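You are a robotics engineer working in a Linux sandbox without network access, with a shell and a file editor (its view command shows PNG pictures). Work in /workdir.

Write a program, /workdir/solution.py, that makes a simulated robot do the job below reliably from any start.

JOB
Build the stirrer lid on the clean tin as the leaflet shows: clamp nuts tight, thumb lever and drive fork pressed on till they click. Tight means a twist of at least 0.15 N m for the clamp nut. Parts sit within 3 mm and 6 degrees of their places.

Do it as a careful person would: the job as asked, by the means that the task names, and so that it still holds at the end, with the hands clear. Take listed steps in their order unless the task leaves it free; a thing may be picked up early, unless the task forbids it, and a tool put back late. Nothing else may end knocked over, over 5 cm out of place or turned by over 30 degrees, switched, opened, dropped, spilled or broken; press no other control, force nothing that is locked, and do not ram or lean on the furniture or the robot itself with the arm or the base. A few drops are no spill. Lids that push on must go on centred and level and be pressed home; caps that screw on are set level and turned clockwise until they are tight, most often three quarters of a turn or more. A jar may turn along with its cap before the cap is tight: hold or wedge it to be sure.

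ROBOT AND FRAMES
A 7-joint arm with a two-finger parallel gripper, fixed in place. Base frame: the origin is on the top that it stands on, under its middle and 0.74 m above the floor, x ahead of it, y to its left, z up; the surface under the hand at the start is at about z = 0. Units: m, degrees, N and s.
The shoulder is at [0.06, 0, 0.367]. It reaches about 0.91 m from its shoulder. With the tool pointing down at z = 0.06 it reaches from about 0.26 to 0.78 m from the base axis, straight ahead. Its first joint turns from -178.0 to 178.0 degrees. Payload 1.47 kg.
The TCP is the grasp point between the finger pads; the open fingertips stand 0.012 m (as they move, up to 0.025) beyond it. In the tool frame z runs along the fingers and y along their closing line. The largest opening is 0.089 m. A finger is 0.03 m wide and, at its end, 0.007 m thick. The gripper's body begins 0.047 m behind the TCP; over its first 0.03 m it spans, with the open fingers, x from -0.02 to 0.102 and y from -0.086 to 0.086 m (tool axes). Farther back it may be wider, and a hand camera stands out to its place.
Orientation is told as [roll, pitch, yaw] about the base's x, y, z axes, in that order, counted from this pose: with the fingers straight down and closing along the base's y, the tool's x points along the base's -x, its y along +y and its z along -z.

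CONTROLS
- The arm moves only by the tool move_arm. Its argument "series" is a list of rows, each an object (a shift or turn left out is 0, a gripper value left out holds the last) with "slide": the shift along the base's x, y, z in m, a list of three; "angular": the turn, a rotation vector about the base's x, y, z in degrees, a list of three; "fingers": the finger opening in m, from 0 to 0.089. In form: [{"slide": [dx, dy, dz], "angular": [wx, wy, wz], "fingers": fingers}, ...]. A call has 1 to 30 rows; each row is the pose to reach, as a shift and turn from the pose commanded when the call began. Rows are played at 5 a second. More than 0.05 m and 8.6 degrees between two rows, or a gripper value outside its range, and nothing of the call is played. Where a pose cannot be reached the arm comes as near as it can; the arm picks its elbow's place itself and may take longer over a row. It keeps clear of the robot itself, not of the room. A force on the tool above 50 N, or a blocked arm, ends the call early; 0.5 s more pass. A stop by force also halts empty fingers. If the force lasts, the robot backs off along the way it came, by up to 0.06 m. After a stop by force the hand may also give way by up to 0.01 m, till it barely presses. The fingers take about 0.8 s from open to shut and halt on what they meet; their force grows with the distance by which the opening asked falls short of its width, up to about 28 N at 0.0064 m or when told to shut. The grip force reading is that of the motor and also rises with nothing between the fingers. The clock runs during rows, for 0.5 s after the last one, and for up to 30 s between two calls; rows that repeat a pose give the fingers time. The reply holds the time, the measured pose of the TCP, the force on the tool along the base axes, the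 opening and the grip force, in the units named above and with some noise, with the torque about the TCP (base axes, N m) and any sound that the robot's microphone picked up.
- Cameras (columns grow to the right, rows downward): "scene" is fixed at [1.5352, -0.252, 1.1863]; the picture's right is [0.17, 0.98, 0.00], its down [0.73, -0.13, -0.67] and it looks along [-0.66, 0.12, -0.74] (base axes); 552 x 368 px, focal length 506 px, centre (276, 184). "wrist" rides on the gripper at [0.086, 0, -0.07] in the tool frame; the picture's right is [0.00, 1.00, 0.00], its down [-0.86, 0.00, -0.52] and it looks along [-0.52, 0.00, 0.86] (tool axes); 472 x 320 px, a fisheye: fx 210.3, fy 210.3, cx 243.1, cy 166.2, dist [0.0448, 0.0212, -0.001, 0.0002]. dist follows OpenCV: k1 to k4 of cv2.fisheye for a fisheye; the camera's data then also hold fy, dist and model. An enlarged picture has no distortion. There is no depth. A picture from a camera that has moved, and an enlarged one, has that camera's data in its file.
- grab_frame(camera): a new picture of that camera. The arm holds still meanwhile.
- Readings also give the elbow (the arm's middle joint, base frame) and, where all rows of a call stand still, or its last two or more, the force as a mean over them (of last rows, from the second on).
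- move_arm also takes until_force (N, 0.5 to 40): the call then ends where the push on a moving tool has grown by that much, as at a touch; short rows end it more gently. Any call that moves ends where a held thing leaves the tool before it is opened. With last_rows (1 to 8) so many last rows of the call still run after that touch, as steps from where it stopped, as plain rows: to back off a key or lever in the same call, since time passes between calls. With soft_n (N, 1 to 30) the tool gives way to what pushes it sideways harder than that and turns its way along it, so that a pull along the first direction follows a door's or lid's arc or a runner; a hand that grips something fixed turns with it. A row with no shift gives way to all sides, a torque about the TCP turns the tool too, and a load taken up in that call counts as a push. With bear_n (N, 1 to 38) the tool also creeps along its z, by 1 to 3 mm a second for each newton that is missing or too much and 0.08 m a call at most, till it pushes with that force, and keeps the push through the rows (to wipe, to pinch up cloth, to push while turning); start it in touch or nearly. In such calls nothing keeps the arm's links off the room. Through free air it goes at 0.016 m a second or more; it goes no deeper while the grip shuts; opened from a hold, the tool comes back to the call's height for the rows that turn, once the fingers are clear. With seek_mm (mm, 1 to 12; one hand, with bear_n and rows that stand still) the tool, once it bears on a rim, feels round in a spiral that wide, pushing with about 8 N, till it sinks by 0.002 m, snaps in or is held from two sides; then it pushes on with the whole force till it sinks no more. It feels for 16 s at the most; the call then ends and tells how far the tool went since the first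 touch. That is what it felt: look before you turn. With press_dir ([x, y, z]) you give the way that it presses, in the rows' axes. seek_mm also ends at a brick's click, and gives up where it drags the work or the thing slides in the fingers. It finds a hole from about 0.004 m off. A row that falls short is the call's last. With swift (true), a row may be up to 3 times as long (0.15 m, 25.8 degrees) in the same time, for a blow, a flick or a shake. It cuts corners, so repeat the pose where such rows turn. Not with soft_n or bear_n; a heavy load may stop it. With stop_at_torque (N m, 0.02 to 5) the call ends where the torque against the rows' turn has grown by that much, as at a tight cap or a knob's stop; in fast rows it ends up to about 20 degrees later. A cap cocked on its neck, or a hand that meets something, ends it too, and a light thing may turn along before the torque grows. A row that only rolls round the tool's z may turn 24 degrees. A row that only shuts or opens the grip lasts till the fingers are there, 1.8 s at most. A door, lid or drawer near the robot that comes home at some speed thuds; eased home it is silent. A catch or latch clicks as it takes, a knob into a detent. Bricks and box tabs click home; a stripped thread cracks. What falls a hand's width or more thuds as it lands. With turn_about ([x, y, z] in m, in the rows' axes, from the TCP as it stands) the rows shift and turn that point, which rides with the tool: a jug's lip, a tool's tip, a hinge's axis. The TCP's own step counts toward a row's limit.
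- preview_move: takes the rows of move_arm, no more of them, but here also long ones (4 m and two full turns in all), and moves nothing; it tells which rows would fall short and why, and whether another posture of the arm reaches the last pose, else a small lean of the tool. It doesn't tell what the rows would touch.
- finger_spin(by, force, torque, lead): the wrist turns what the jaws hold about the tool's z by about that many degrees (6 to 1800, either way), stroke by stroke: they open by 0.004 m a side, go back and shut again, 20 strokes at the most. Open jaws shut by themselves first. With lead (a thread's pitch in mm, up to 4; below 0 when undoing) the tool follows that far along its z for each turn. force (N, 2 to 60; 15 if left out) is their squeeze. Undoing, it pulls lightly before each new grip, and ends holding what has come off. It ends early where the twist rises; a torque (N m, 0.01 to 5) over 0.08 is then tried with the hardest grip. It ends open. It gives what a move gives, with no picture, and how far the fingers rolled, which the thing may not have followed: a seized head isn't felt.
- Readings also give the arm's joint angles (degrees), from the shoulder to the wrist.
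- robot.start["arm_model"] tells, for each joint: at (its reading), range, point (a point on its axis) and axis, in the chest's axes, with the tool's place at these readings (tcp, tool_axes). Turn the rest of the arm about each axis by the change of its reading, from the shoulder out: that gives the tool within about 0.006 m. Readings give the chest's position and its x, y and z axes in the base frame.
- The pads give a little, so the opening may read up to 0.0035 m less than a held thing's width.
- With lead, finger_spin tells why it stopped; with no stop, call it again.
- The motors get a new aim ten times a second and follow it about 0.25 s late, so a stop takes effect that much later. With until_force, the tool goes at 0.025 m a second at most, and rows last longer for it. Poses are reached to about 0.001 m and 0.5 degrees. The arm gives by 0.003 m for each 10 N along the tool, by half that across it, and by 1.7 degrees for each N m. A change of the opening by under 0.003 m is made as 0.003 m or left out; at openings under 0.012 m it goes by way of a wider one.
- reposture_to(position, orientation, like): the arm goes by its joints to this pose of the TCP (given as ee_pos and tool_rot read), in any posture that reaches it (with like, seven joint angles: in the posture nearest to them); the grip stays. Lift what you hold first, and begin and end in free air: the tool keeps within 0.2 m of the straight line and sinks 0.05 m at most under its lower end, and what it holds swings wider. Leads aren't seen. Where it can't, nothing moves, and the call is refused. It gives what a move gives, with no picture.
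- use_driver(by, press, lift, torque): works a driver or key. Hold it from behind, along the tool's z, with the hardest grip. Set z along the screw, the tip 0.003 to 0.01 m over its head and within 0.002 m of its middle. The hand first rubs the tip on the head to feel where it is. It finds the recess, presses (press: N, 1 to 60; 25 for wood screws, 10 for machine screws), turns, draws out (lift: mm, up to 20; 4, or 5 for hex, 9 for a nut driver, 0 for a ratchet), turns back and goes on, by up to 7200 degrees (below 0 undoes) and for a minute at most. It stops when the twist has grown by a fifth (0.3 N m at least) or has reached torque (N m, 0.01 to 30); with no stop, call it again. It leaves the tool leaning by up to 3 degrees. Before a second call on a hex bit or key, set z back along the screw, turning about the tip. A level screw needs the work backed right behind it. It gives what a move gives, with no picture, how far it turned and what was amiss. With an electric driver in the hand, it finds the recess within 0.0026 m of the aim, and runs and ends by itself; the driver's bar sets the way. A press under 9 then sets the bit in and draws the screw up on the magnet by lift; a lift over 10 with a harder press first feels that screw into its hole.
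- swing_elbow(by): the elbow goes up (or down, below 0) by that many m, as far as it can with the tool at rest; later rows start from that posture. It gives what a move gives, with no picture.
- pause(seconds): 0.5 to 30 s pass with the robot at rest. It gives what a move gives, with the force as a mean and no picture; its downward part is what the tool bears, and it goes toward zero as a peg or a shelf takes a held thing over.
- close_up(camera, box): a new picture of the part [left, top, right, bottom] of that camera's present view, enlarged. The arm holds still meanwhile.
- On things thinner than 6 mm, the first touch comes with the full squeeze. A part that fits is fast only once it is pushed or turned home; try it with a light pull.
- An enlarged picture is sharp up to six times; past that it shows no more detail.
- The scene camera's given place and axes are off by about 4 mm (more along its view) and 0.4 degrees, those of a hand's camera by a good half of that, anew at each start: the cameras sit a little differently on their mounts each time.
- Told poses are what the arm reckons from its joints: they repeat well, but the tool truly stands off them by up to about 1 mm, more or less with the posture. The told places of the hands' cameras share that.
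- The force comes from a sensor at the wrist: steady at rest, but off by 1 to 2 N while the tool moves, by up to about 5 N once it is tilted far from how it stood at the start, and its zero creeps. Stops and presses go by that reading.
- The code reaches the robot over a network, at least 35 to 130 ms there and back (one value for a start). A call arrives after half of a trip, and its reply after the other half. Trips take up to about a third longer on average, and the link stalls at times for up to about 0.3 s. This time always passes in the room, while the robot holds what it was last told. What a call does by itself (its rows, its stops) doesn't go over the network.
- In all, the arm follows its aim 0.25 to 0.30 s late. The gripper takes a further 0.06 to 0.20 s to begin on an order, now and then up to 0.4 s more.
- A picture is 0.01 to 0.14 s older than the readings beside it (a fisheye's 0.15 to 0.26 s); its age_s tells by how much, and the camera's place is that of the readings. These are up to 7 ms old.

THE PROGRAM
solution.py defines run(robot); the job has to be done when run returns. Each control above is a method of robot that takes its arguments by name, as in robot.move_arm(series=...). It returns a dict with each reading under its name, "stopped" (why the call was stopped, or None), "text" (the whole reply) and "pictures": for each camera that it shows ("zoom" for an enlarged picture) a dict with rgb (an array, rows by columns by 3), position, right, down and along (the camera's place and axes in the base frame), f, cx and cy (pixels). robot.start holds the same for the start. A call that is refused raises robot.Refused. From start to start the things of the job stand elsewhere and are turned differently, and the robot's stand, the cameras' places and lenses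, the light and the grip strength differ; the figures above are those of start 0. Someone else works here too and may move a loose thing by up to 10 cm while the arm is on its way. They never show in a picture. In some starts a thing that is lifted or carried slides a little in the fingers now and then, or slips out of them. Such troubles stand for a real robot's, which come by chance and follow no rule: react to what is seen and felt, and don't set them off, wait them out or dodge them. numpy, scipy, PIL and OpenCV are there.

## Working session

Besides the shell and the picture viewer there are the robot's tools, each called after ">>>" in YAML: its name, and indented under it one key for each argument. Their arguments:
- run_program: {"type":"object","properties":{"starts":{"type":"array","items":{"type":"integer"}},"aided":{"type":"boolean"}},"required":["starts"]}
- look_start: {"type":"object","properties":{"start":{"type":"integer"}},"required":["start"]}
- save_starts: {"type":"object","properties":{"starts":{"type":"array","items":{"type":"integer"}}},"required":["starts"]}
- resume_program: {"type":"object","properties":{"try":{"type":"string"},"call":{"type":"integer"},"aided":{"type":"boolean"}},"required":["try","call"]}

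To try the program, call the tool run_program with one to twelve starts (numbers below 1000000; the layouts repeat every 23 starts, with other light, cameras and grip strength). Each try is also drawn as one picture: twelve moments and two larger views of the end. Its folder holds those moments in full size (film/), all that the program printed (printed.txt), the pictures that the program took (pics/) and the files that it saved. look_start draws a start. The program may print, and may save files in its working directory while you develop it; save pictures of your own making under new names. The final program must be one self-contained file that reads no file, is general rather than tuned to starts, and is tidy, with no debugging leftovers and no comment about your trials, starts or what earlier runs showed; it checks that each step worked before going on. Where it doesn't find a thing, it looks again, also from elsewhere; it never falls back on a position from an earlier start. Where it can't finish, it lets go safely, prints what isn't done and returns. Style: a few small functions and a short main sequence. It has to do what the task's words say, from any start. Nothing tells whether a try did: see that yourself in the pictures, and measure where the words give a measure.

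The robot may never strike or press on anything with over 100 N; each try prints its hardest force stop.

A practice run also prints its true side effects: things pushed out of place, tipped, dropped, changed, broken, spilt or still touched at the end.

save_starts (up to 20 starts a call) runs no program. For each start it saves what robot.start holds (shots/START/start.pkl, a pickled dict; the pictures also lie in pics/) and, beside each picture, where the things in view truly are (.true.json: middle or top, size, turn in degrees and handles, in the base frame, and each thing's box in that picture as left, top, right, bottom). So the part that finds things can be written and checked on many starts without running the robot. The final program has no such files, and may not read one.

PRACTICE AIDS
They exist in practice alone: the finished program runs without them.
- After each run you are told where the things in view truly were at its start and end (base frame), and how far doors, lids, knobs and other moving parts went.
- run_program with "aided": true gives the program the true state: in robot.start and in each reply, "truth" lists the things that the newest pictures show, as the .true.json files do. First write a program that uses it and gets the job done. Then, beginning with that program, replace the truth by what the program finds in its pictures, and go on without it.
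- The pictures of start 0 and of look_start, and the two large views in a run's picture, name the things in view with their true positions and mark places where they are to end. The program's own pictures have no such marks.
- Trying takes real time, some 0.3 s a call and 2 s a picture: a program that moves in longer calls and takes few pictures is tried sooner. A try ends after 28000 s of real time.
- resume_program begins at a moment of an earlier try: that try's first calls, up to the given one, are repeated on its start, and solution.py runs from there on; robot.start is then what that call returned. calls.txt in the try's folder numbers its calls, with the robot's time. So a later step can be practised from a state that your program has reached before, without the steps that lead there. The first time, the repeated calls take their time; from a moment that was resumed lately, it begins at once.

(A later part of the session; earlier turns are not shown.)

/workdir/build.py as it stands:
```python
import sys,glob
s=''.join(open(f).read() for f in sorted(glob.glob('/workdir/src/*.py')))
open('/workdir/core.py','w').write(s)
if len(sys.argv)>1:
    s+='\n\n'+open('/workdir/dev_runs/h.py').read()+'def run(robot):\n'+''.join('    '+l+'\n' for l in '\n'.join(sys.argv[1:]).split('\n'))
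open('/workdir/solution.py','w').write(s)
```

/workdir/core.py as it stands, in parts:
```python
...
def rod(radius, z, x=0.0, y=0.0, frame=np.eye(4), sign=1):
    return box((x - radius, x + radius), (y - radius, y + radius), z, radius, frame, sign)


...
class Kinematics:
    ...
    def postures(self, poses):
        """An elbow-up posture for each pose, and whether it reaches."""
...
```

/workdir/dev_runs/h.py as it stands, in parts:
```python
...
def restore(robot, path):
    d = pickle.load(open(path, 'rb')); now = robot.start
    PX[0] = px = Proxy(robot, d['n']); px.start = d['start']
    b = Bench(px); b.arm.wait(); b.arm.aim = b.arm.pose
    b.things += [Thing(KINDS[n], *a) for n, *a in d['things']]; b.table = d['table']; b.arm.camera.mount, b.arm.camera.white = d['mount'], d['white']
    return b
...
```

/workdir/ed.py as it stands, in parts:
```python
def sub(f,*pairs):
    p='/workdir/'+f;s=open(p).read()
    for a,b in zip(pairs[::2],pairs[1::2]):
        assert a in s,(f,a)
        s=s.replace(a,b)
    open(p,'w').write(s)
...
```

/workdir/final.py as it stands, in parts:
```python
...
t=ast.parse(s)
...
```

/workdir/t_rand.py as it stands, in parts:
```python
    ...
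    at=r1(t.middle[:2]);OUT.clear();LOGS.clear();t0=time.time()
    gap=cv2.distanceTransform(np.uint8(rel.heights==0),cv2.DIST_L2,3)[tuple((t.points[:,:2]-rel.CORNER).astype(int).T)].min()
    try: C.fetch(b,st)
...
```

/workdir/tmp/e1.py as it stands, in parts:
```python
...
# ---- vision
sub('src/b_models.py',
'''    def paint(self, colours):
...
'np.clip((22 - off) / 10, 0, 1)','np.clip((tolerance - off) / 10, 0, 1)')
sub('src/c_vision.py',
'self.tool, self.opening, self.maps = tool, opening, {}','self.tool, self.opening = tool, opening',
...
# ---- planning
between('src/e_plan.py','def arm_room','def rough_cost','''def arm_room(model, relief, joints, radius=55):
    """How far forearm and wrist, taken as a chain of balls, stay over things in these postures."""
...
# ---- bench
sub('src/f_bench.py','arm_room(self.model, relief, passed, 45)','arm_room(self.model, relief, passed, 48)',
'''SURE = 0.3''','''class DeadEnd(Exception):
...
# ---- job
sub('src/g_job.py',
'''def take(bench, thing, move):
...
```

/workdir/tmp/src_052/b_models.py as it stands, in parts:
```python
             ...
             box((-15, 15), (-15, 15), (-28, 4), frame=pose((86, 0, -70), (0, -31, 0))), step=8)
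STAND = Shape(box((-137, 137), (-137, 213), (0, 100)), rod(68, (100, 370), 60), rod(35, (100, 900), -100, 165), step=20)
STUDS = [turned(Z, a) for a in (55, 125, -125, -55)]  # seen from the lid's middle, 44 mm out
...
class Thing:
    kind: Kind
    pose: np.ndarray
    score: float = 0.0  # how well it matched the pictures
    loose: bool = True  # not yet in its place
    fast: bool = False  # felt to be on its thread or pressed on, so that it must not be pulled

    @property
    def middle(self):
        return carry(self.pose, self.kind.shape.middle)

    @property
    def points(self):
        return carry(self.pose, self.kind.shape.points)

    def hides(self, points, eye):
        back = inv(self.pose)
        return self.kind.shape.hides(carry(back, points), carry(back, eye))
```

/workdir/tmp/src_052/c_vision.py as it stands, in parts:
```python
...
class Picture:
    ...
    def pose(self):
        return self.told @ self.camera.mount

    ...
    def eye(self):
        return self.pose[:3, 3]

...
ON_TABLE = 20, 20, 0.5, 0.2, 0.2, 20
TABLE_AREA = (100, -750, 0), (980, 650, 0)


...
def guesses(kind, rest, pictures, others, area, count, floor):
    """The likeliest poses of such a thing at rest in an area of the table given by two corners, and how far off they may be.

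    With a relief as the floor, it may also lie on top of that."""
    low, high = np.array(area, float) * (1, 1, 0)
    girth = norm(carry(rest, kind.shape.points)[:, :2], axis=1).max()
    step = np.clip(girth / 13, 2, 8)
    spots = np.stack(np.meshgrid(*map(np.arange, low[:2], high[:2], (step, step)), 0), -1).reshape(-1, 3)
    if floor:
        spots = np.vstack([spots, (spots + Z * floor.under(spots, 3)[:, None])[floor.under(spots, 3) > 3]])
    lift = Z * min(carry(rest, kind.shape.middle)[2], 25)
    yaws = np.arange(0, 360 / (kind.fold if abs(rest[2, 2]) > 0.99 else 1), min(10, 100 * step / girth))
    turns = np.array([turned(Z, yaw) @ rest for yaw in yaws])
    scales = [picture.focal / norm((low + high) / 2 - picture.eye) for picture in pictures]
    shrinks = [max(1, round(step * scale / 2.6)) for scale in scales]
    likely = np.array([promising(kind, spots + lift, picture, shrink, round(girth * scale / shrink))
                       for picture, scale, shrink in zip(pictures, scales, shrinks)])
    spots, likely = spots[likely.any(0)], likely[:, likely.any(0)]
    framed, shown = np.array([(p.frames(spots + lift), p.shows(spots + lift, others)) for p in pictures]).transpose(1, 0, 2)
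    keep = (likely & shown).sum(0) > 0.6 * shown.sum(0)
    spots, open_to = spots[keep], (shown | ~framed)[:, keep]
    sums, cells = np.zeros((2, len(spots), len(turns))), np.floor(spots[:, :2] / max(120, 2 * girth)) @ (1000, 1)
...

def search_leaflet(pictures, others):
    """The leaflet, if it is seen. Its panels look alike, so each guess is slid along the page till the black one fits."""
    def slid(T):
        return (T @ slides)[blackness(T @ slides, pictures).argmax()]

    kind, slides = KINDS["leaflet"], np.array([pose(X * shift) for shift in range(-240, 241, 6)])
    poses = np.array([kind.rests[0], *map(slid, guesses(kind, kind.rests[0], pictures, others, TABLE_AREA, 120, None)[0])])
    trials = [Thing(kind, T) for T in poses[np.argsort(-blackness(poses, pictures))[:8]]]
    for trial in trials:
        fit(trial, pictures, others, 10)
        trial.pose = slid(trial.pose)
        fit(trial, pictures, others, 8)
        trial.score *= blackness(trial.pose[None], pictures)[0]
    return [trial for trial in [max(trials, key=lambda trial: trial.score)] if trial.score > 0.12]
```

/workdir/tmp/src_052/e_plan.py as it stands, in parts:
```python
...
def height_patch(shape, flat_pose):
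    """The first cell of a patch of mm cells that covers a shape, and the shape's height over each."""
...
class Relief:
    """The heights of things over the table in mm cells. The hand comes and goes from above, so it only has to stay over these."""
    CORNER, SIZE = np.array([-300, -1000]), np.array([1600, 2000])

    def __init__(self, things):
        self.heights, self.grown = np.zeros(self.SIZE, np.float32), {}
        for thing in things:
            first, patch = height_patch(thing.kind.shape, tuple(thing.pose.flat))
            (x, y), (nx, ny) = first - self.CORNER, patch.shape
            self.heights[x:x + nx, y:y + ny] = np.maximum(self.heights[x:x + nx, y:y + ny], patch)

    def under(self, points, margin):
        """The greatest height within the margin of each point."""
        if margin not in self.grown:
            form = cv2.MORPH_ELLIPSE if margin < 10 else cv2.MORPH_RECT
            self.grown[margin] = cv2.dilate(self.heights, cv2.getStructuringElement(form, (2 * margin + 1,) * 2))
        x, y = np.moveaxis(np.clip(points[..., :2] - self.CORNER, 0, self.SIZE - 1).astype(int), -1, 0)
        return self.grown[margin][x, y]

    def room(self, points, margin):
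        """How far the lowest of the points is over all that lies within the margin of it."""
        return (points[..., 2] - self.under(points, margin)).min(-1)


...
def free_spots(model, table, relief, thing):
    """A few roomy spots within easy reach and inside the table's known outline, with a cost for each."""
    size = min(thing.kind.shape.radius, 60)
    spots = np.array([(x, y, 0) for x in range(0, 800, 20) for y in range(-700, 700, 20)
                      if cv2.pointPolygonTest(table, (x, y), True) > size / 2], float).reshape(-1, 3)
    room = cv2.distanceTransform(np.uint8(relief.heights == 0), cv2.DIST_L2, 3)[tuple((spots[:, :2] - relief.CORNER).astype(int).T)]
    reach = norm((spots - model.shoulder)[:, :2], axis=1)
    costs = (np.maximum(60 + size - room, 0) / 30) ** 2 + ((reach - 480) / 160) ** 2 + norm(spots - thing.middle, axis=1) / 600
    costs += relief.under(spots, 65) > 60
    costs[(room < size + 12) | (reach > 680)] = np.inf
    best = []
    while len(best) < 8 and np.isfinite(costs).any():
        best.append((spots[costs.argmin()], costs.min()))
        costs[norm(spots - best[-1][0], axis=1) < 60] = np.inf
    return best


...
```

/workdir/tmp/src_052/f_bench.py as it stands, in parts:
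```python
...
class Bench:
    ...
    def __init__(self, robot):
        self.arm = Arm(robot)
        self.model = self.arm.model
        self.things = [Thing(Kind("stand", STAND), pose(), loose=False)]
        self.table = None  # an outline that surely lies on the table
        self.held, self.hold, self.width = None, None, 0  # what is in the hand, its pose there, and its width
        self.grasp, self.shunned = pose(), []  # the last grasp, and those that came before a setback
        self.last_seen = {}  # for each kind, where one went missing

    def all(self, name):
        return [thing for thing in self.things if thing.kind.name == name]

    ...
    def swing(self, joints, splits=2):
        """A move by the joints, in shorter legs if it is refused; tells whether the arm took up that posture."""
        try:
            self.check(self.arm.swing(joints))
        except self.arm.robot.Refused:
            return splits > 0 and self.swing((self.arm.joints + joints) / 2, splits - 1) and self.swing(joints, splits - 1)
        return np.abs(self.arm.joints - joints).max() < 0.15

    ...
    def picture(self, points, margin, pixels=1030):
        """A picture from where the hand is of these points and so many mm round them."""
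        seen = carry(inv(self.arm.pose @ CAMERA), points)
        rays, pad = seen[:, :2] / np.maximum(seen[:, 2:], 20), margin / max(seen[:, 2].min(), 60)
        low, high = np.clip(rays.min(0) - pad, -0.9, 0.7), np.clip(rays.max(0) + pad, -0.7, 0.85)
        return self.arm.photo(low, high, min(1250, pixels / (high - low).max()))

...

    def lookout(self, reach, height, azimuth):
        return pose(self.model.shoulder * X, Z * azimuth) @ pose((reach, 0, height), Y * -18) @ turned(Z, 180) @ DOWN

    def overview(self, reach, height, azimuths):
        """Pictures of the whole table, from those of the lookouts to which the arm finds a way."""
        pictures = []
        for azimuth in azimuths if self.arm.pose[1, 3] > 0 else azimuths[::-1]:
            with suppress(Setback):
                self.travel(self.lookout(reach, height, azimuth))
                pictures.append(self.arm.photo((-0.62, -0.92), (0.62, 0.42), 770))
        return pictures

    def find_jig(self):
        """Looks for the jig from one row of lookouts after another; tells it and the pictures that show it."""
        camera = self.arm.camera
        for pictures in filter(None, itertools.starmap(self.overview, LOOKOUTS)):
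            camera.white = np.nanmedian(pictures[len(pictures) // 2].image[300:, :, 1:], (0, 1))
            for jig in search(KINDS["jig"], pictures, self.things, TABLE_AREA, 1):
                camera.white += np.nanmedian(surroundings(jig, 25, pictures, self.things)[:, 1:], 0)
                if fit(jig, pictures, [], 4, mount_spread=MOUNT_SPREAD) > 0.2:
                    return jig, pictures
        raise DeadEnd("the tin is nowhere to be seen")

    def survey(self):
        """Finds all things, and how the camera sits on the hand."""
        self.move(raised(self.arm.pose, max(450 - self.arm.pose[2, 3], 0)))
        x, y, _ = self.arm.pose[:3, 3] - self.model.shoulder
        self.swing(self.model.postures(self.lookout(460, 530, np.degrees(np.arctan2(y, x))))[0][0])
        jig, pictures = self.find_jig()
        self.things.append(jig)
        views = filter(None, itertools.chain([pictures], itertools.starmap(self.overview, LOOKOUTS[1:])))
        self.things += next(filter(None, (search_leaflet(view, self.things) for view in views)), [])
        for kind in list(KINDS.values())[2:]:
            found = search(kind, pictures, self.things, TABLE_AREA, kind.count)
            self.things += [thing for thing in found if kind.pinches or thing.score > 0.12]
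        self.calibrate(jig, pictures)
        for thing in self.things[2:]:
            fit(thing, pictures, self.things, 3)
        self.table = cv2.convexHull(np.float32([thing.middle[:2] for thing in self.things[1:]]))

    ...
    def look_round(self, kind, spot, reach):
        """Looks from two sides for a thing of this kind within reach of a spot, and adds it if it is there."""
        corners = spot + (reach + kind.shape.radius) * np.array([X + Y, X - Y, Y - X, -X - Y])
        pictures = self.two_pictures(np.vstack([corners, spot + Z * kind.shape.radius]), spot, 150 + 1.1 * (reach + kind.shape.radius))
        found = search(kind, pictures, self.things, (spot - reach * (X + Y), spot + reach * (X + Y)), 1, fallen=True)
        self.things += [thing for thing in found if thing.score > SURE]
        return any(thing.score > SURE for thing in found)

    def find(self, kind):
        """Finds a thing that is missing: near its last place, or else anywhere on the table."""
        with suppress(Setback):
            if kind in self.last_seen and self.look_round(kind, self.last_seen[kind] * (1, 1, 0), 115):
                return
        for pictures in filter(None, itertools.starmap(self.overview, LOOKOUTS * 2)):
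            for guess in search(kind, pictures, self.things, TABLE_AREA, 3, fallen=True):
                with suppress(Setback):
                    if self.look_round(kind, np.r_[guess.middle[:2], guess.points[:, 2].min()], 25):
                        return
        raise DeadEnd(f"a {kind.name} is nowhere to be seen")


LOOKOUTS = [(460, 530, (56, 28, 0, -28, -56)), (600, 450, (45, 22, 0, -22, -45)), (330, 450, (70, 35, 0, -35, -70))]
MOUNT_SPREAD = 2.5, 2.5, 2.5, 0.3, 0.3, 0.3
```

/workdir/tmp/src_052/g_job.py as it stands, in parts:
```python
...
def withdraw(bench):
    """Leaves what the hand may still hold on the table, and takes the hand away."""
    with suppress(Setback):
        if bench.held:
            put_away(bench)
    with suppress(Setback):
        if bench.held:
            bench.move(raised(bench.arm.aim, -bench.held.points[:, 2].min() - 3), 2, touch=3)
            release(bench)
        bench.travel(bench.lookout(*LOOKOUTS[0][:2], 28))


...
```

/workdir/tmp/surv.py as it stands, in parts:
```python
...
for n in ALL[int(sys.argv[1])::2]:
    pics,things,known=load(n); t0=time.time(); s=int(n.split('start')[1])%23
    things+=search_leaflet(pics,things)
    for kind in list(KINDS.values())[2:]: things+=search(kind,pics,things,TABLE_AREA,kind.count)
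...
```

```bash
cd /workdir && python3 - <<'E'
from ed import *
sub('src/e_plan.py',
'''    CORNER, SIZE = np.array([-300, -1000]), np.array([1600, 2000])

    def __init__(self, things):
        self.heights, self.grown = np.zeros(self.SIZE, np.float32), {}
        for thing in things:
            first, patch = height_patch(thing.kind.shape, tuple(thing.pose.flat))
            (x, y), (nx, ny) = first - self.CORNER, patch.shape
            self.heights[x:x + nx, y:y + ny] = np.maximum(self.heights[x:x + nx, y:y + ny], patch)
''','''
    def __init__(self, things):
        patches = [height_patch(thing.kind.shape, tuple(thing.pose.flat)) for thing in things]
        self.corner = np.min([first for first, _ in patches], 0) - 130
        size = np.max([first + patch.shape for first, patch in patches], 0) + 130 - self.corner
        self.heights, self.grown = np.zeros(size, np.float32), {}
        for first, patch in patches:
            (x, y), (nx, ny) = first - self.corner, patch.shape
            self.heights[x:x + nx, y:y + ny] = np.maximum(self.heights[x:x + nx, y:y + ny], patch)

    def cells(self, points):
        """The cell under each point; the empty border stands for all that is outside."""
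        return tuple(np.moveaxis(np.clip(points[..., :2] - self.corner, 0, np.subtract(self.heights.shape, 1)).astype(int), -1, 0))
''',
'''        x, y = np.moveaxis(np.clip(points[..., :2] - self.CORNER, 0, self.SIZE - 1).astype(int), -1, 0)
        return self.grown[margin][x, y]
''','''        return self.grown[margin][self.cells(points)]
''',
'''[(x, y, 0) for x in range(0, 800, 20) for y in range(-700, 700, 20)''','''[(x, y, 0) for x in range(-700, 800, 20) for y in range(-700, 700, 20)''',
'''[tuple((spots[:, :2] - relief.CORNER).astype(int).T)]''','''[relief.cells(spots)]''')
sub('src/b_models.py','rod(35, (100, 900), -100, 165)','rod(35, (100, 1500), -100, 165)')
sub('src/c_vision.py','TABLE_AREA = (100, -750, 0), (980, 650, 0)\n','',
'''    """The likeliest poses of such a thing at rest in an area of the table given by two corners, and how far off they may be.
''','''    """The likeliest poses of such a thing at rest in an area given by its middle and radius, and how far off they may be.
''',
'''    low, high = np.array(area, float) * (1, 1, 0)
''','''    middle, radius = area
''',
'''    spots = np.stack(np.meshgrid(*map(np.arange, low[:2], high[:2], (step, step)), 0), -1).reshape(-1, 3)
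''','''    spots = np.stack(np.meshgrid(*[np.arange(-radius, radius, step)] * 2, 0), -1).reshape(-1, 3)
    spots = spots[norm(spots, axis=1) < radius] + middle * (1, 1, 0)
''',
'''norm((low + high) / 2 - picture.eye)''','''norm(middle * (1, 1, 0) - picture.eye)''',
'def search_leaflet(pictures, others):','def search_leaflet(pictures, others, area):',
'pictures, others, TABLE_AREA, 120','pictures, others, area, 120')
sub('src/f_bench.py',
'''        self.table = None  # an outline''','''        eye, along = (np.array(robot.start["pictures"]["scene"][key]) for key in ("position", "along"))
        self.middle = 1000 * (eye - along * eye[2] / along[2])  # of the work: where the scene camera looks, till the tin is found
        self.table = None  # an outline''',
'''    def all(self, name):''','''    @property
    def area(self):
        return self.middle, 650

    def all(self, name):''',
'''    def lookout(self, reach, height, azimuth):''','''    def azimuth(self, point):
        x, y, _ = point - self.model.shoulder
        return np.degrees(np.arctan2(y, x))

    def lookout(self, reach, height, azimuth):''',
'''    def overview(self, reach, height, azimuths):
        """Pictures of the whole table, from those of the lookouts to which the arm finds a way."""
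        pictures = []
        for azimuth in azimuths if self.arm.pose[1, 3] > 0 else azimuths[::-1]:
''','''    def overview(self, reach, height):
        """Pictures of the whole table, from a fan of lookouts that ends short of the stand's post."""
        facing, pictures = self.azimuth(self.middle), []
        fan = [azimuth for azimuth in facing + np.arange(-84, 85, 28) if -160 < azimuth < 100]
        for azimuth in fan if self.azimuth(self.arm.pose[:3, 3]) < facing else fan[::-1]:
''',
'''            camera.white = np.nanmedian(pictures[len(pictures) // 2].image[300:, :, 1:], (0, 1))
''','''            nearest = min(pictures, key=lambda picture: norm(picture.eye - self.middle))
            camera.white = np.nanmedian(nearest.image[300:, :, 1:], (0, 1))
''',
'''        x, y, _ = self.arm.pose[:3, 3] - self.model.shoulder
        self.swing(self.model.postures(self.lookout(460, 530, np.degrees(np.arctan2(y, x))))[0][0])
        jig, pictures = self.find_jig()
''','''        self.swing(self.model.postures(self.lookout(*LOOKOUTS[0], self.azimuth(self.arm.pose[:3, 3])))[0][0])
        jig, pictures = self.find_jig()
        self.middle = jig.pose[:3, 3]
''',
'search_leaflet(view, self.things)','search_leaflet(view, self.things, self.area)',
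'TABLE_AREA','self.area',
'(spot - reach * (X + Y), spot + reach * (X + Y))','(spot, reach)',
'* (1, 1, 0), 115)','* (1, 1, 0), 125)','.min()], 25)','.min()], 30)',
'''LOOKOUTS = [(460, 530, (56, 28, 0, -28, -56)), (600, 450, (45, 22, 0, -22, -45)), (330, 450, (70, 35, 0, -35, -70))]''',
'''LOOKOUTS = [(460, 530), (600, 450), (330, 450)]  # the hand's reach and height for an overview''')
sub('src/g_job.py','bench.lookout(*LOOKOUTS[0][:2], 28)','bench.lookout(*LOOKOUTS[0], bench.azimuth(bench.middle))')
sub('dev_runs/h.py',"b.table = d['table']; b.arm.camera.mount","b.table = d['table']; b.middle = b.all('jig')[0].pose[:3, 3]; b.arm.camera.mount")
sub('tmp/surv.py','search_leaflet(pics,things)','search_leaflet(pics,things,TABLE_AREA)',"s=int(n.split('start')[1])%23","s=int(n.split('start')[1])%23; TABLE_AREA=(things[1].pose[:3,3],650)")
sub('t_rand.py','[tuple((t.points[:,:2]-rel.CORNER).astype(int).T)]','[rel.cells(t.points)]')
E
python3 build.py; python3 final.py; (./py tmp/surv.py 0 > tmp/s0.txt 2>&1 & ./py tmp/surv.py 1 > tmp/s1.txt 2>&1; wait); cat tmp/s0.txt tmp/s1.txt
```

```text
undefined set()
unused {'_', '__init__', 'run', '__post_init__'}
1731 lines; longest 141 [654, 843, 862, 999]
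026_start1 38s 19 lea27 lid36 pad45 lev42 sea43 cla51 cla48 cla44 cla33 nut43 nut34 nut25 nut25 sli49 for35 spr35 res53
026_start26 35s 19 lea42 lid58 pad55 lev69 sea64 cla56 cla52 cla48 cla45 nut42 nut42 nut41 nut33 sli56 for42 spr38 res48
026_start7 32s 19 lea39 lid51 pad64 lev71 sea65 cla64 cla61 cla59 cla56 nut52 nut49 nut45 nut44 sli71 for53 spr58 res52
031_start1 37s 19 lea27 lid50 pad45 lev57 sea46 cla47 cla46 cla42 cla37 nut43 nut33 nut27 nut25 sli51 for40 spr34 res51
031_start26 34s 19 lea41 lid57 pad55 lev71 sea65 cla57 cla52 cla50 cla49 nut44 nut43 nut43 nut36 sli57 for42 spr42 res48
031_start31 36s 19 lea37 lid52 pad49 lev37 sea29 cla42 cla38 cla36 cla36 nut45 nut38 nut34 nut31 sli52 for36 spr46 res48?
037_start46 33s 19 lea43 lid59 pad62 lev69 sea73 cla67 cla66 cla63 cla61 nut49 nut47 nut46 nut28 sli61 for45 spr48 res62
037_start50 33s 19 lea48 lid61 pad66 lev82 sea77 cla76 cla76 cla75 cla64 nut58 nut58 nut50 nut47 sli68 for52 spr51 res66
037_start52 32s 19 lea30 lid50 pad62 lev71 sea72 cla69 cla59 cla57 cla55 nut45 nut45 nut45 nut42 sli73 for52 spr50 res62
043_start12 35s 19 lea31 lid47 pad55 lev55 sea63 cla64 cla63 cla61 cla46 nut49 nut47 nut46 nut46 sli60 for49 spr49 res53
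043_start14 33s 19 lea38 lid48 pad58 lev65 sea65 cla64 cla63 cla63 cla58 nut46 nut42 nut40 nut35 sli66 for37 spr42 res67?
043_start16 33s 19 lea33 lid35 pad59 lev71 sea73 cla61 cla59 cla56 cla46 nut49 nut48 nut44 nut42 sli61 for43 spr48 res47
044_start13 30s 19 lea32 lid53 pad51 lev63 sea58 cla64 cla59 cla57 cla57 nut49 nut45 nut41 nut39 sli60 for47 spr46? res53?
044_start16 29s 19 lea35 lid39 pad62 lev70 sea73 cla58 cla54 cla48 cla46 nut48 nut40 nut36 nut32 sli65 for53 spr51 res46
026_start25 38s 19 lea34 lid53 pad61 lev81 sea73 cla49 cla46 cla38 cla34 nut51 nut49 nut42 nut36 sli54 for48 spr57 res43
026_start28 34s 19 lea39 lid53 pad47 lev49 sea66 cla57 cla57 cla52 cla51 nut48 nut46 nut44 nut43 sli63 for51 spr53? res59?
026_start9 36s 19 lea26 lid52 pad58 lev69 sea68 cla66 cla63 cla62 cla59 nut47 nut45 nut42 nut32 sli67 for54 spr50 res46
031_start25 36s 19 lea33 lid47 pad54 lev64 sea62 cla42 cla36 cla35 cla32 nut45 nut43 nut34 nut32 sli43 for51 spr58 res35
031_start30 36s 19 lea45 lid61 pad64 lev83 sea81 cla74 cla74 cla73 cla71 nut62 nut56 nut55 nut54 sli71 for49 spr59 res68
031_start9 36s 19 lea25 lid57 pad51 lev68 sea66 cla67 cla66 cla57 cla57 nut49 nut43 nut41 nut37 sli64 for57 spr52 res48
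037_start47 35s 19 lea36 lid55 pad62 lev55 sea66 cla71 cla66 cla65 cla65 nut57 nut51 nut48 nut46 sli69 for47 spr52 res63
037_start51 32s 19 lea41 lid57 pad66 lev67 sea77 cla63 cla60 cla59 cla57 nut54 nut51 nut48 nut46 sli63 for53 spr51? res54?
037_start56 32s 19 lea40 lid56 pad57 lev77 sea71 cla75 cla70 cla65 cla59 nut52 nut52 nut51 nut50 sli62 for52 spr55 res66?
043_start13 34s 19 lea30 lid55 pad51 lev66 sea61 cla66 cla61 cla60 cla57 nut51 nut44 nut41 nut40 sli67 for49 spr47? res53?
043_start15 33s 19 lea43 lid52 pad60 lev70 sea76 cla63 cla60 cla59 cla56 nut52 nut48 nut48 nut44 sli65 for51 spr49 res64?
043_start17 33s 19 lea39 lid51 pad59 lev69 sea69 cla63 cla62 cla61 cla60 nut47 nut44 nut42 nut37 sli70 for45 spr49 res71?
044_start14 29s 19 lea37 lid45 pad57 lev63 sea66 cla66 cla64 cla63 cla59 nut47 nut43 nut39 nut34 sli67 for47 spr43 res67?
```

```bash
cd /workdir && cp solution.py tmp/final_v3.py && python3 build.py "steps(begin(robot),0,15)" && tail -3 solution.py && python3 -m py_compile solution.py && cat runs/053_start101/printed.txt; head -3 runs/053_start101/calls.txt; ls runs/053_start101/film
```

```text
        if arm.clicks: print('clicked'); return
def run(robot):
    steps(begin(robot),0,15)
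Trying again: the paddle does not go in.
Trying again: the lever slipped out of the hand.
1 1.8 s move_arm
2 5.1 s reposture_to
3 6.5 s reposture_to
00_0s.png
01_62s.png
02_124s.png
03_211s.png
04_307s.png
05_422s.png
06_579s.png
07_796s.png
08_1035s.png
09_1278s.png
10_1494s.png
11_1739s.png
```

>>> run_program:
  starts: [43,66,44,42,33,41]

```text
start 43: the program ran to its end; ended at 2432 s after 1969 calls; force stops 0; side effects: wt slide on the floor; picture: runs/055_start43/film.png
truly, at the start (base frame, m): stirrer paddle middle [0.223, -0.124, 0.092], turned -128.0 degrees; stirrer lid middle [0.087, -0.64, 0.027], turned 45.0 degrees; shaft seal middle [0.079, -0.279, 0.007], turned 132.0 degrees; rim clamp middle [0.487, -0.244, 0.007], turned -85.0 degrees; rim clamp middle [0.3, -0.247, 0.007], turned 107.0 degrees; rim clamp middle [0.22, -0.485, 0.007], turned 142.0 degrees; rim clamp middle [0.441, -0.331, 0.007], turned -136.0 degrees; pouring slide middle [0.292, -0.445, 0.012], turned -20.0 degrees; lever spring middle [0.194, -0.216, 0.009], turned 86.0 degrees; clamp nut middle [0.256, 0.056, 0.011], turned 19.0 degrees; clamp nut middle [0.329, -0.368, 0.011], turned -94.0 degrees; clamp nut middle [0.531, -0.278, 0.011], turned 3.0 degrees; clamp nut middle [0.378, -0.419, 0.011], turned 64.0 degrees; thumb lever middle [0.037, -0.515, 0.006], turned -73.0 degrees; drive fork middle [-0.115, -0.649, 0.008], turned -16.0 degrees; clamp rest middle [0.431, -0.247, 0.006], turned 45.0 degrees
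truly, at the end (base frame, m): stirrer paddle middle [0.142, -0.353, 0.104], turned -135.0 degrees; stirrer lid middle [0.161, -0.334, 0.152], turned 44.0 degrees; shaft seal middle [0.142, -0.353, 0.166], turned -94.0 degrees; rim clamp middle [0.191, -0.362, 0.14], turned -14.0 degrees; rim clamp middle [0.135, -0.302, 0.14], turned 99.0 degrees; rim clamp middle [0.093, -0.342, 0.14], turned 168.0 degrees; rim clamp middle [0.15, -0.402, 0.14], turned -81.0 degrees; clamp nut middle [0.185, -0.361, 0.166], turned 147.0 degrees; clamp nut middle [0.099, -0.344, 0.166], turned -166.0 degrees; clamp nut middle [0.148, -0.396, 0.166], turned 168.0 degrees; thumb lever middle [0.037, -0.515, 0.006], turned -73.0 degrees; drive fork middle [-0.115, -0.649, 0.008], turned -16.0 degrees; leaflet middle [-0.215, -0.318, 0.133], turned 29.0 degrees; clamp rest middle [0.431, -0.247, 0.006], turned 45.0 degrees
survey 81 312
Trying again: the seal cannot be gripped.
Trying again: the arm finds no way.
Trying again: the arm finds no way.
Trying again: the nut slipped out of the hand.
Trying again: the clamp has turned under its nut.
Trying again: the clamp has turned under its nut.
Trying again: the clamp has turned under its nut.
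Trying again: the clamp has turned under its nut.
Trying again: the slide slipped out of the hand.
Trying again: the slide is not where it was.
Trying again: the slide is not where it was.
Trying again: the slide is not where it was.
Trying again: the slide was missed by the grip.
Trying again: the slide is not where it was.
Trying again: the slide is not where it was.
Trying again: the slide cannot be gripped.
Trying again: the slide is not where it was.
Trying again: the slide is not where it was.
Trying again: the slide lies otherwise than it seemed.
Trying again: the slide lies otherwise than it seemed.
step 11 failed DeadEnd('the slide does not come to its place') 1969

start 66: the program ran to its end; ended at 1710 s after 1199 calls; force stops 0; side effects: none; picture: runs/055_start66/film.png
truly, at the start (base frame, m): stirrer paddle middle [0.223, -0.124, 0.092], turned -128.0 degrees; stirrer lid middle [0.087, -0.64, 0.027], turned 45.0 degrees; shaft seal middle [0.079, -0.279, 0.007], turned 132.0 degrees; rim clamp middle [0.487, -0.244, 0.007], turned -85.0 degrees; rim clamp middle [0.3, -0.247, 0.007], turned 107.0 degrees; rim clamp middle [0.219, -0.485, 0.007], turned 142.0 degrees; rim clamp middle [0.441, -0.331, 0.007], turned -136.0 degrees; pouring slide middle [0.292, -0.445, 0.012], turned -20.0 degrees; lever spring middle [0.194, -0.216, 0.009], turned 86.0 degrees; clamp nut middle [0.256, 0.055, 0.011], turned 19.0 degrees; clamp nut middle [0.329, -0.368, 0.011], turned -94.0 degrees; clamp nut middle [0.531, -0.278, 0.011], turned 3.0 degrees; clamp nut middle [0.378, -0.419, 0.011], turned 64.0 degrees; thumb lever middle [0.037, -0.515, 0.006], turned -73.0 degrees; drive fork middle [-0.115, -0.649, 0.008], turned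 -16.0 degrees; clamp rest middle [0.431, -0.247, 0.006], turned 45.0 degrees
truly, at the end (base frame, m): stirrer lid middle [0.16, -0.336, 0.152], turned 45.0 degrees; shaft seal middle [0.142, -0.356, 0.166], turned 41.0 degrees; rim clamp middle [0.191, -0.364, 0.14], turned -11.0 degrees; rim clamp middle [0.134, -0.306, 0.14], turned 100.0 degrees; rim clamp middle [0.092, -0.347, 0.14], turned 169.0 degrees; rim clamp middle [0.151, -0.405, 0.14], turned -80.0 degrees; pouring slide middle [0.109, -0.387, 0.157], turned 45.0 degrees; clamp nut middle [0.185, -0.362, 0.166], turned -142.0 degrees; clamp nut middle [0.098, -0.347, 0.166], turned -6.0 degrees; clamp nut middle [0.149, -0.398, 0.166], turned -170.0 degrees; clamp nut middle [0.134, -0.311, 0.166], turned 55.0 degrees; thumb lever middle [0.185, -0.312, 0.176], turned 44.0 degrees; drive fork middle [0.142, -0.355, 0.198], turned 46.0 degrees
survey 75 250
Trying again: the seal was missed by the grip.
done 1199 2570

start 44: the program ran to its end; ended at 2078 s after 1453 calls; force stops 0; side effects: none; picture: runs/055_start44/film.png
truly, at the start (base frame, m): stirrer paddle middle [0.26, -0.065, 0.092], turned 109.0 degrees; stirrer lid middle [0.465, -0.555, 0.027], turned 61.0 degrees; shaft seal middle [0.264, -0.599, 0.007], turned 62.0 degrees; rim clamp middle [0.441, -0.179, 0.007], turned 103.0 degrees; rim clamp middle [0.487, -0.412, 0.007], turned 104.0 degrees; rim clamp middle [0.283, -0.175, 0.007], turned -4.0 degrees; rim clamp middle [0.451, 0.074, 0.007], turned -109.0 degrees; pouring slide middle [0.468, -0.229, 0.012], turned 170.0 degrees; lever spring middle [0.342, -0.483, 0.009], turned -133.0 degrees; clamp nut middle [0.125, -0.255, 0.011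], turned -117.0 degrees; clamp nut middle [0.239, -0.301, 0.011], turned -45.0 degrees; clamp nut middle [0.2, -0.2, 0.011], turned 139.0 degrees; clamp nut middle [0.239, 0.069, 0.011], turned -107.0 degrees; thumb lever middle [0.279, -0.722, 0.006], turned -125.0 degrees; drive fork middle [0.246, -0.485, 0.008], turned 121.0 degrees; clamp rest middle [0.48, -0.07, 0.006], turned 90.0 degrees
truly, at the end (base frame, m): stirrer lid middle [0.351, -0.324, 0.152], turned 90.0 degrees; shaft seal middle [0.351, -0.351, 0.166], turned 69.0 degrees; rim clamp middle [0.31, -0.322, 0.14], turned 145.0 degrees; rim clamp middle [0.392, -0.38, 0.14], turned -35.0 degrees; rim clamp middle [0.393, -0.321, 0.14], turned 33.0 degrees; rim clamp middle [0.31, -0.38, 0.14], turned -145.0 degrees; pouring slide middle [0.351, -0.397, 0.157], turned 89.0 degrees; clamp nut middle [0.387, -0.376, 0.166], turned 26.0 degrees; clamp nut middle [0.387, -0.326, 0.166], turned 78.0 degrees; clamp nut middle [0.315, -0.376, 0.166], turned 35.0 degrees; clamp nut middle [0.315, -0.325, 0.166], turned 155.0 degrees; thumb lever middle [0.351, -0.29, 0.176], turned 91.0 degrees; drive fork middle [0.351, -0.351, 0.198], turned -91.0 degrees
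survey 82 309
Trying again: the nut slipped out of the hand.
Trying again: the clamp has turned under its nut.
Trying again: the slide stands too high.
Trying again: the slide lies otherwise than it seemed.
done 1453 2991

start 42: the program ran to its end; ended at 1332 s after 1454 calls; force stops 0; side effects: wt lid is still touched; picture: runs/055_start42/film.png
truly, at the start (base frame, m): stirrer paddle middle [0.611, 0.193, 0.092], turned 60.0 degrees; stirrer lid middle [0.218, 0.001, 0.027], turned -90.0 degrees; shaft seal middle [0.646, 0.013, 0.007], turned 77.0 degrees; rim clamp middle [0.726, 0.283, 0.007], turned 168.0 degrees; rim clamp middle [0.457, -0.066, 0.007], turned 50.0 degrees; rim clamp middle [0.724, 0.207, 0.007], turned -150.0 degrees; rim clamp middle [0.704, -0.101, 0.007], turned -95.0 degrees; pouring slide middle [0.412, -0.001, 0.012], turned -18.0 degrees; clamp nut middle [0.732, 0.118, 0.011], turned 68.0 degrees; clamp nut middle [0.882, 0.059, 0.011], turned -136.0 degrees; clamp nut middle [0.457, 0.247, 0.011], turned 23.0 degrees; clamp nut middle [0.634, -0.088, 0.011], turned 136.0 degrees; thumb lever middle [0.409, 0.247, 0.006], turned -87.0 degrees; drive fork middle [0.206, 0.141, 0.008], turned -172.0 degrees; leaflet middle [0.108, 0.356, 0.133], turned 2.0 degrees
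truly, at the end (base frame, m): stirrer paddle middle [0.4, 0.099, 0.104], turned -2.0 degrees; stirrer lid middle [0.284, 0.042, 0.033], turned -41.0 degrees; shaft seal middle [0.646, 0.013, 0.007], turned 77.0 degrees; rim clamp middle [0.726, 0.283, 0.007], turned 168.0 degrees; rim clamp middle [0.457, -0.066, 0.007], turned 50.0 degrees; rim clamp middle [0.724, 0.207, 0.007], turned -150.0 degrees; rim clamp middle [0.704, -0.101, 0.007], turned -95.0 degrees; pouring slide middle [0.412, -0.001, 0.012], turned -18.0 degrees; clamp nut middle [0.732, 0.118, 0.011], turned 68.0 degrees; clamp nut middle [0.882, 0.059, 0.011], turned -136.0 degrees; clamp nut middle [0.457, 0.247, 0.011], turned 23.0 degrees; clamp nut middle [0.634, -0.088, 0.011], turned 136.0 degrees; thumb lever middle [0.409, 0.247, 0.006], turned -87.0 degrees; drive fork middle [0.206, 0.141, 0.008], turned -172.0 degrees; leaflet middle [0.108, 0.356, 0.133], turned 2.0 degrees; clamp rest middle [0.68, -0.03, 0.006], turned 0.0 degrees
survey 75 274
Trying again: the lid slipped out of the hand.
Trying again: the lid cannot be reached as it seemed.
Trying again: the lid cannot be reached as it seemed.
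Trying again: the lid cannot be reached as it seemed.
Trying again: the lid cannot be reached as it seemed.
Trying again: the lid cannot be reached as it seemed.
Trying again: the lid cannot be reached as it seemed.
Trying again: the lid cannot be reached as it seemed.
Trying again: the lid cannot be reached as it seemed.
Trying again: the lid cannot be reached as it seemed.
Trying again: the lid cannot be reached as it seemed.
Trying again: the lid cannot be reached as it seemed.
step 1 failed DeadEnd('the lid does not come to its place') 1454

start 33: the program ran to its end; ended at 1671 s after 1192 calls; force stops 0; side effects: none; picture: runs/055_start33/film.png
truly, at the start (base frame, m): stirrer paddle middle [0.768, -0.366, 0.092], turned 19.0 degrees; stirrer lid middle [0.219, -0.23, 0.027], turned -39.0 degrees; shaft seal middle [0.331, 0.035, 0.007], turned 168.0 degrees; rim clamp middle [0.411, -0.488, 0.007], turned 64.0 degrees; rim clamp middle [0.398, -0.362, 0.007], turned 133.0 degrees; rim clamp middle [0.47, -0.519, 0.007], turned 0.0 degrees; rim clamp middle [0.484, -0.357, 0.007], turned -129.0 degrees; pouring slide middle [0.647, -0.245, 0.012], turned -11.0 degrees; lever spring middle [0.629, -0.543, 0.009], turned 22.0 degrees; clamp nut middle [0.316, -0.363, 0.011], turned 44.0 degrees; clamp nut middle [0.516, -0.388, 0.011], turned -157.0 degrees; clamp nut middle [0.577, -0.176, 0.011], turned 92.0 degrees; clamp nut middle [0.576, -0.448, 0.011], turned 71.0 degrees; thumb lever middle [0.322, -0.045, 0.006], turned -126.0 degrees; drive fork middle [0.352, -0.087, 0.008], turned -117.0 degrees; leaflet middle [0.479, 0.136, 0.133], turned -36.0 degrees
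truly, at the end (base frame, m): stirrer paddle middle [0.425, -0.211, 0.104], turned -44.0 degrees; stirrer lid middle [0.443, -0.231, 0.152], turned -47.0 degrees; shaft seal middle [0.426, -0.211, 0.166], turned 127.0 degrees; rim clamp middle [0.375, -0.219, 0.14], turned -172.0 degrees; rim clamp middle [0.436, -0.162, 0.14], turned 78.0 degrees; rim clamp middle [0.475, -0.204, 0.14], turned 9.0 degrees; rim clamp middle [0.415, -0.26, 0.14], turned -102.0 degrees; pouring slide middle [0.395, -0.177, 0.157], turned -47.0 degrees; clamp nut middle [0.469, -0.205, 0.166], turned 169.0 degrees; clamp nut middle [0.382, -0.217, 0.166], turned -122.0 degrees; clamp nut middle [0.434, -0.168, 0.166], turned -131.0 degrees; clamp nut middle [0.416, -0.254, 0.166], turned -16.0 degrees; thumb lever middle [0.467, -0.256, 0.176], turned -47.0 degrees; drive fork middle [0.425, -0.211, 0.198], turned 133.0 degrees
survey 82 315
Trying again: the nut slipped out of the hand.
done 1192 2467

start 41: the program ran to its end; ended at 1753 s after 1290 calls; force stops 0; side effects: none; picture: runs/055_start41/film.png
truly, at the start (base frame, m): stirrer paddle middle [0.203, 0.22, 0.092], turned -178.0 degrees; stirrer lid middle [0.8, -0.206, 0.027], turned 131.0 degrees; shaft seal middle [0.621, -0.229, 0.007], turned -30.0 degrees; rim clamp middle [0.541, 0.075, 0.007], turned 6.0 degrees; rim clamp middle [0.329, 0.017, 0.007], turned -96.0 degrees; rim clamp middle [0.242, -0.056, 0.007], turned -83.0 degrees; rim clamp middle [0.708, 0.011, 0.007], turned -122.0 degrees; pouring slide middle [0.34, -0.146, 0.012], turned 25.0 degrees; lever spring middle [0.389, 0.092, 0.009], turned 11.0 degrees; clamp nut middle [0.385, -0.077, 0.011], turned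 160.0 degrees; clamp nut middle [0.632, 0.034, 0.011], turned 10.0 degrees; clamp nut middle [0.46, 0.22, 0.011], turned 100.0 degrees; clamp nut middle [0.473, 0.058, 0.011], turned 171.0 degrees; thumb lever middle [0.722, -0.33, 0.006], turned 90.0 degrees; drive fork middle [0.645, -0.285, 0.008], turned 170.0 degrees; leaflet middle [0.465, -0.429, 0.133], turned 132.0 degrees
truly, at the end (base frame, m): stirrer paddle middle [0.53, -0.107, 0.104], turned 132.0 degrees; stirrer lid middle [0.511, -0.088, 0.152], turned 133.0 degrees; shaft seal middle [0.53, -0.107, 0.165], turned -32.0 degrees; rim clamp middle [0.519, -0.157, 0.14], turned -104.0 degrees; rim clamp middle [0.48, -0.114, 0.14], turned -173.0 degrees; rim clamp middle [0.54, -0.057, 0.14], turned 77.0 degrees; rim clamp middle [0.579, -0.101, 0.14], turned 6.0 degrees; pouring slide middle [0.56, -0.141, 0.157], turned 133.0 degrees; clamp nut middle [0.539, -0.064, 0.166], turned 124.0 degrees; clamp nut middle [0.573, -0.101, 0.166], turned 113.0 degrees; clamp nut middle [0.52, -0.15, 0.166], turned 128.0 degrees; clamp nut middle [0.486, -0.113, 0.166], turned 67.0 degrees; thumb lever middle [0.488, -0.063, 0.176], turned 133.0 degrees; drive fork middle [0.53, -0.107, 0.198], turned -46.0 degrees
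survey 82 325
Trying again: the nut cannot be reached as it seemed.
Trying again: the nut cannot be reached as it seemed.
done 1290 2649
```

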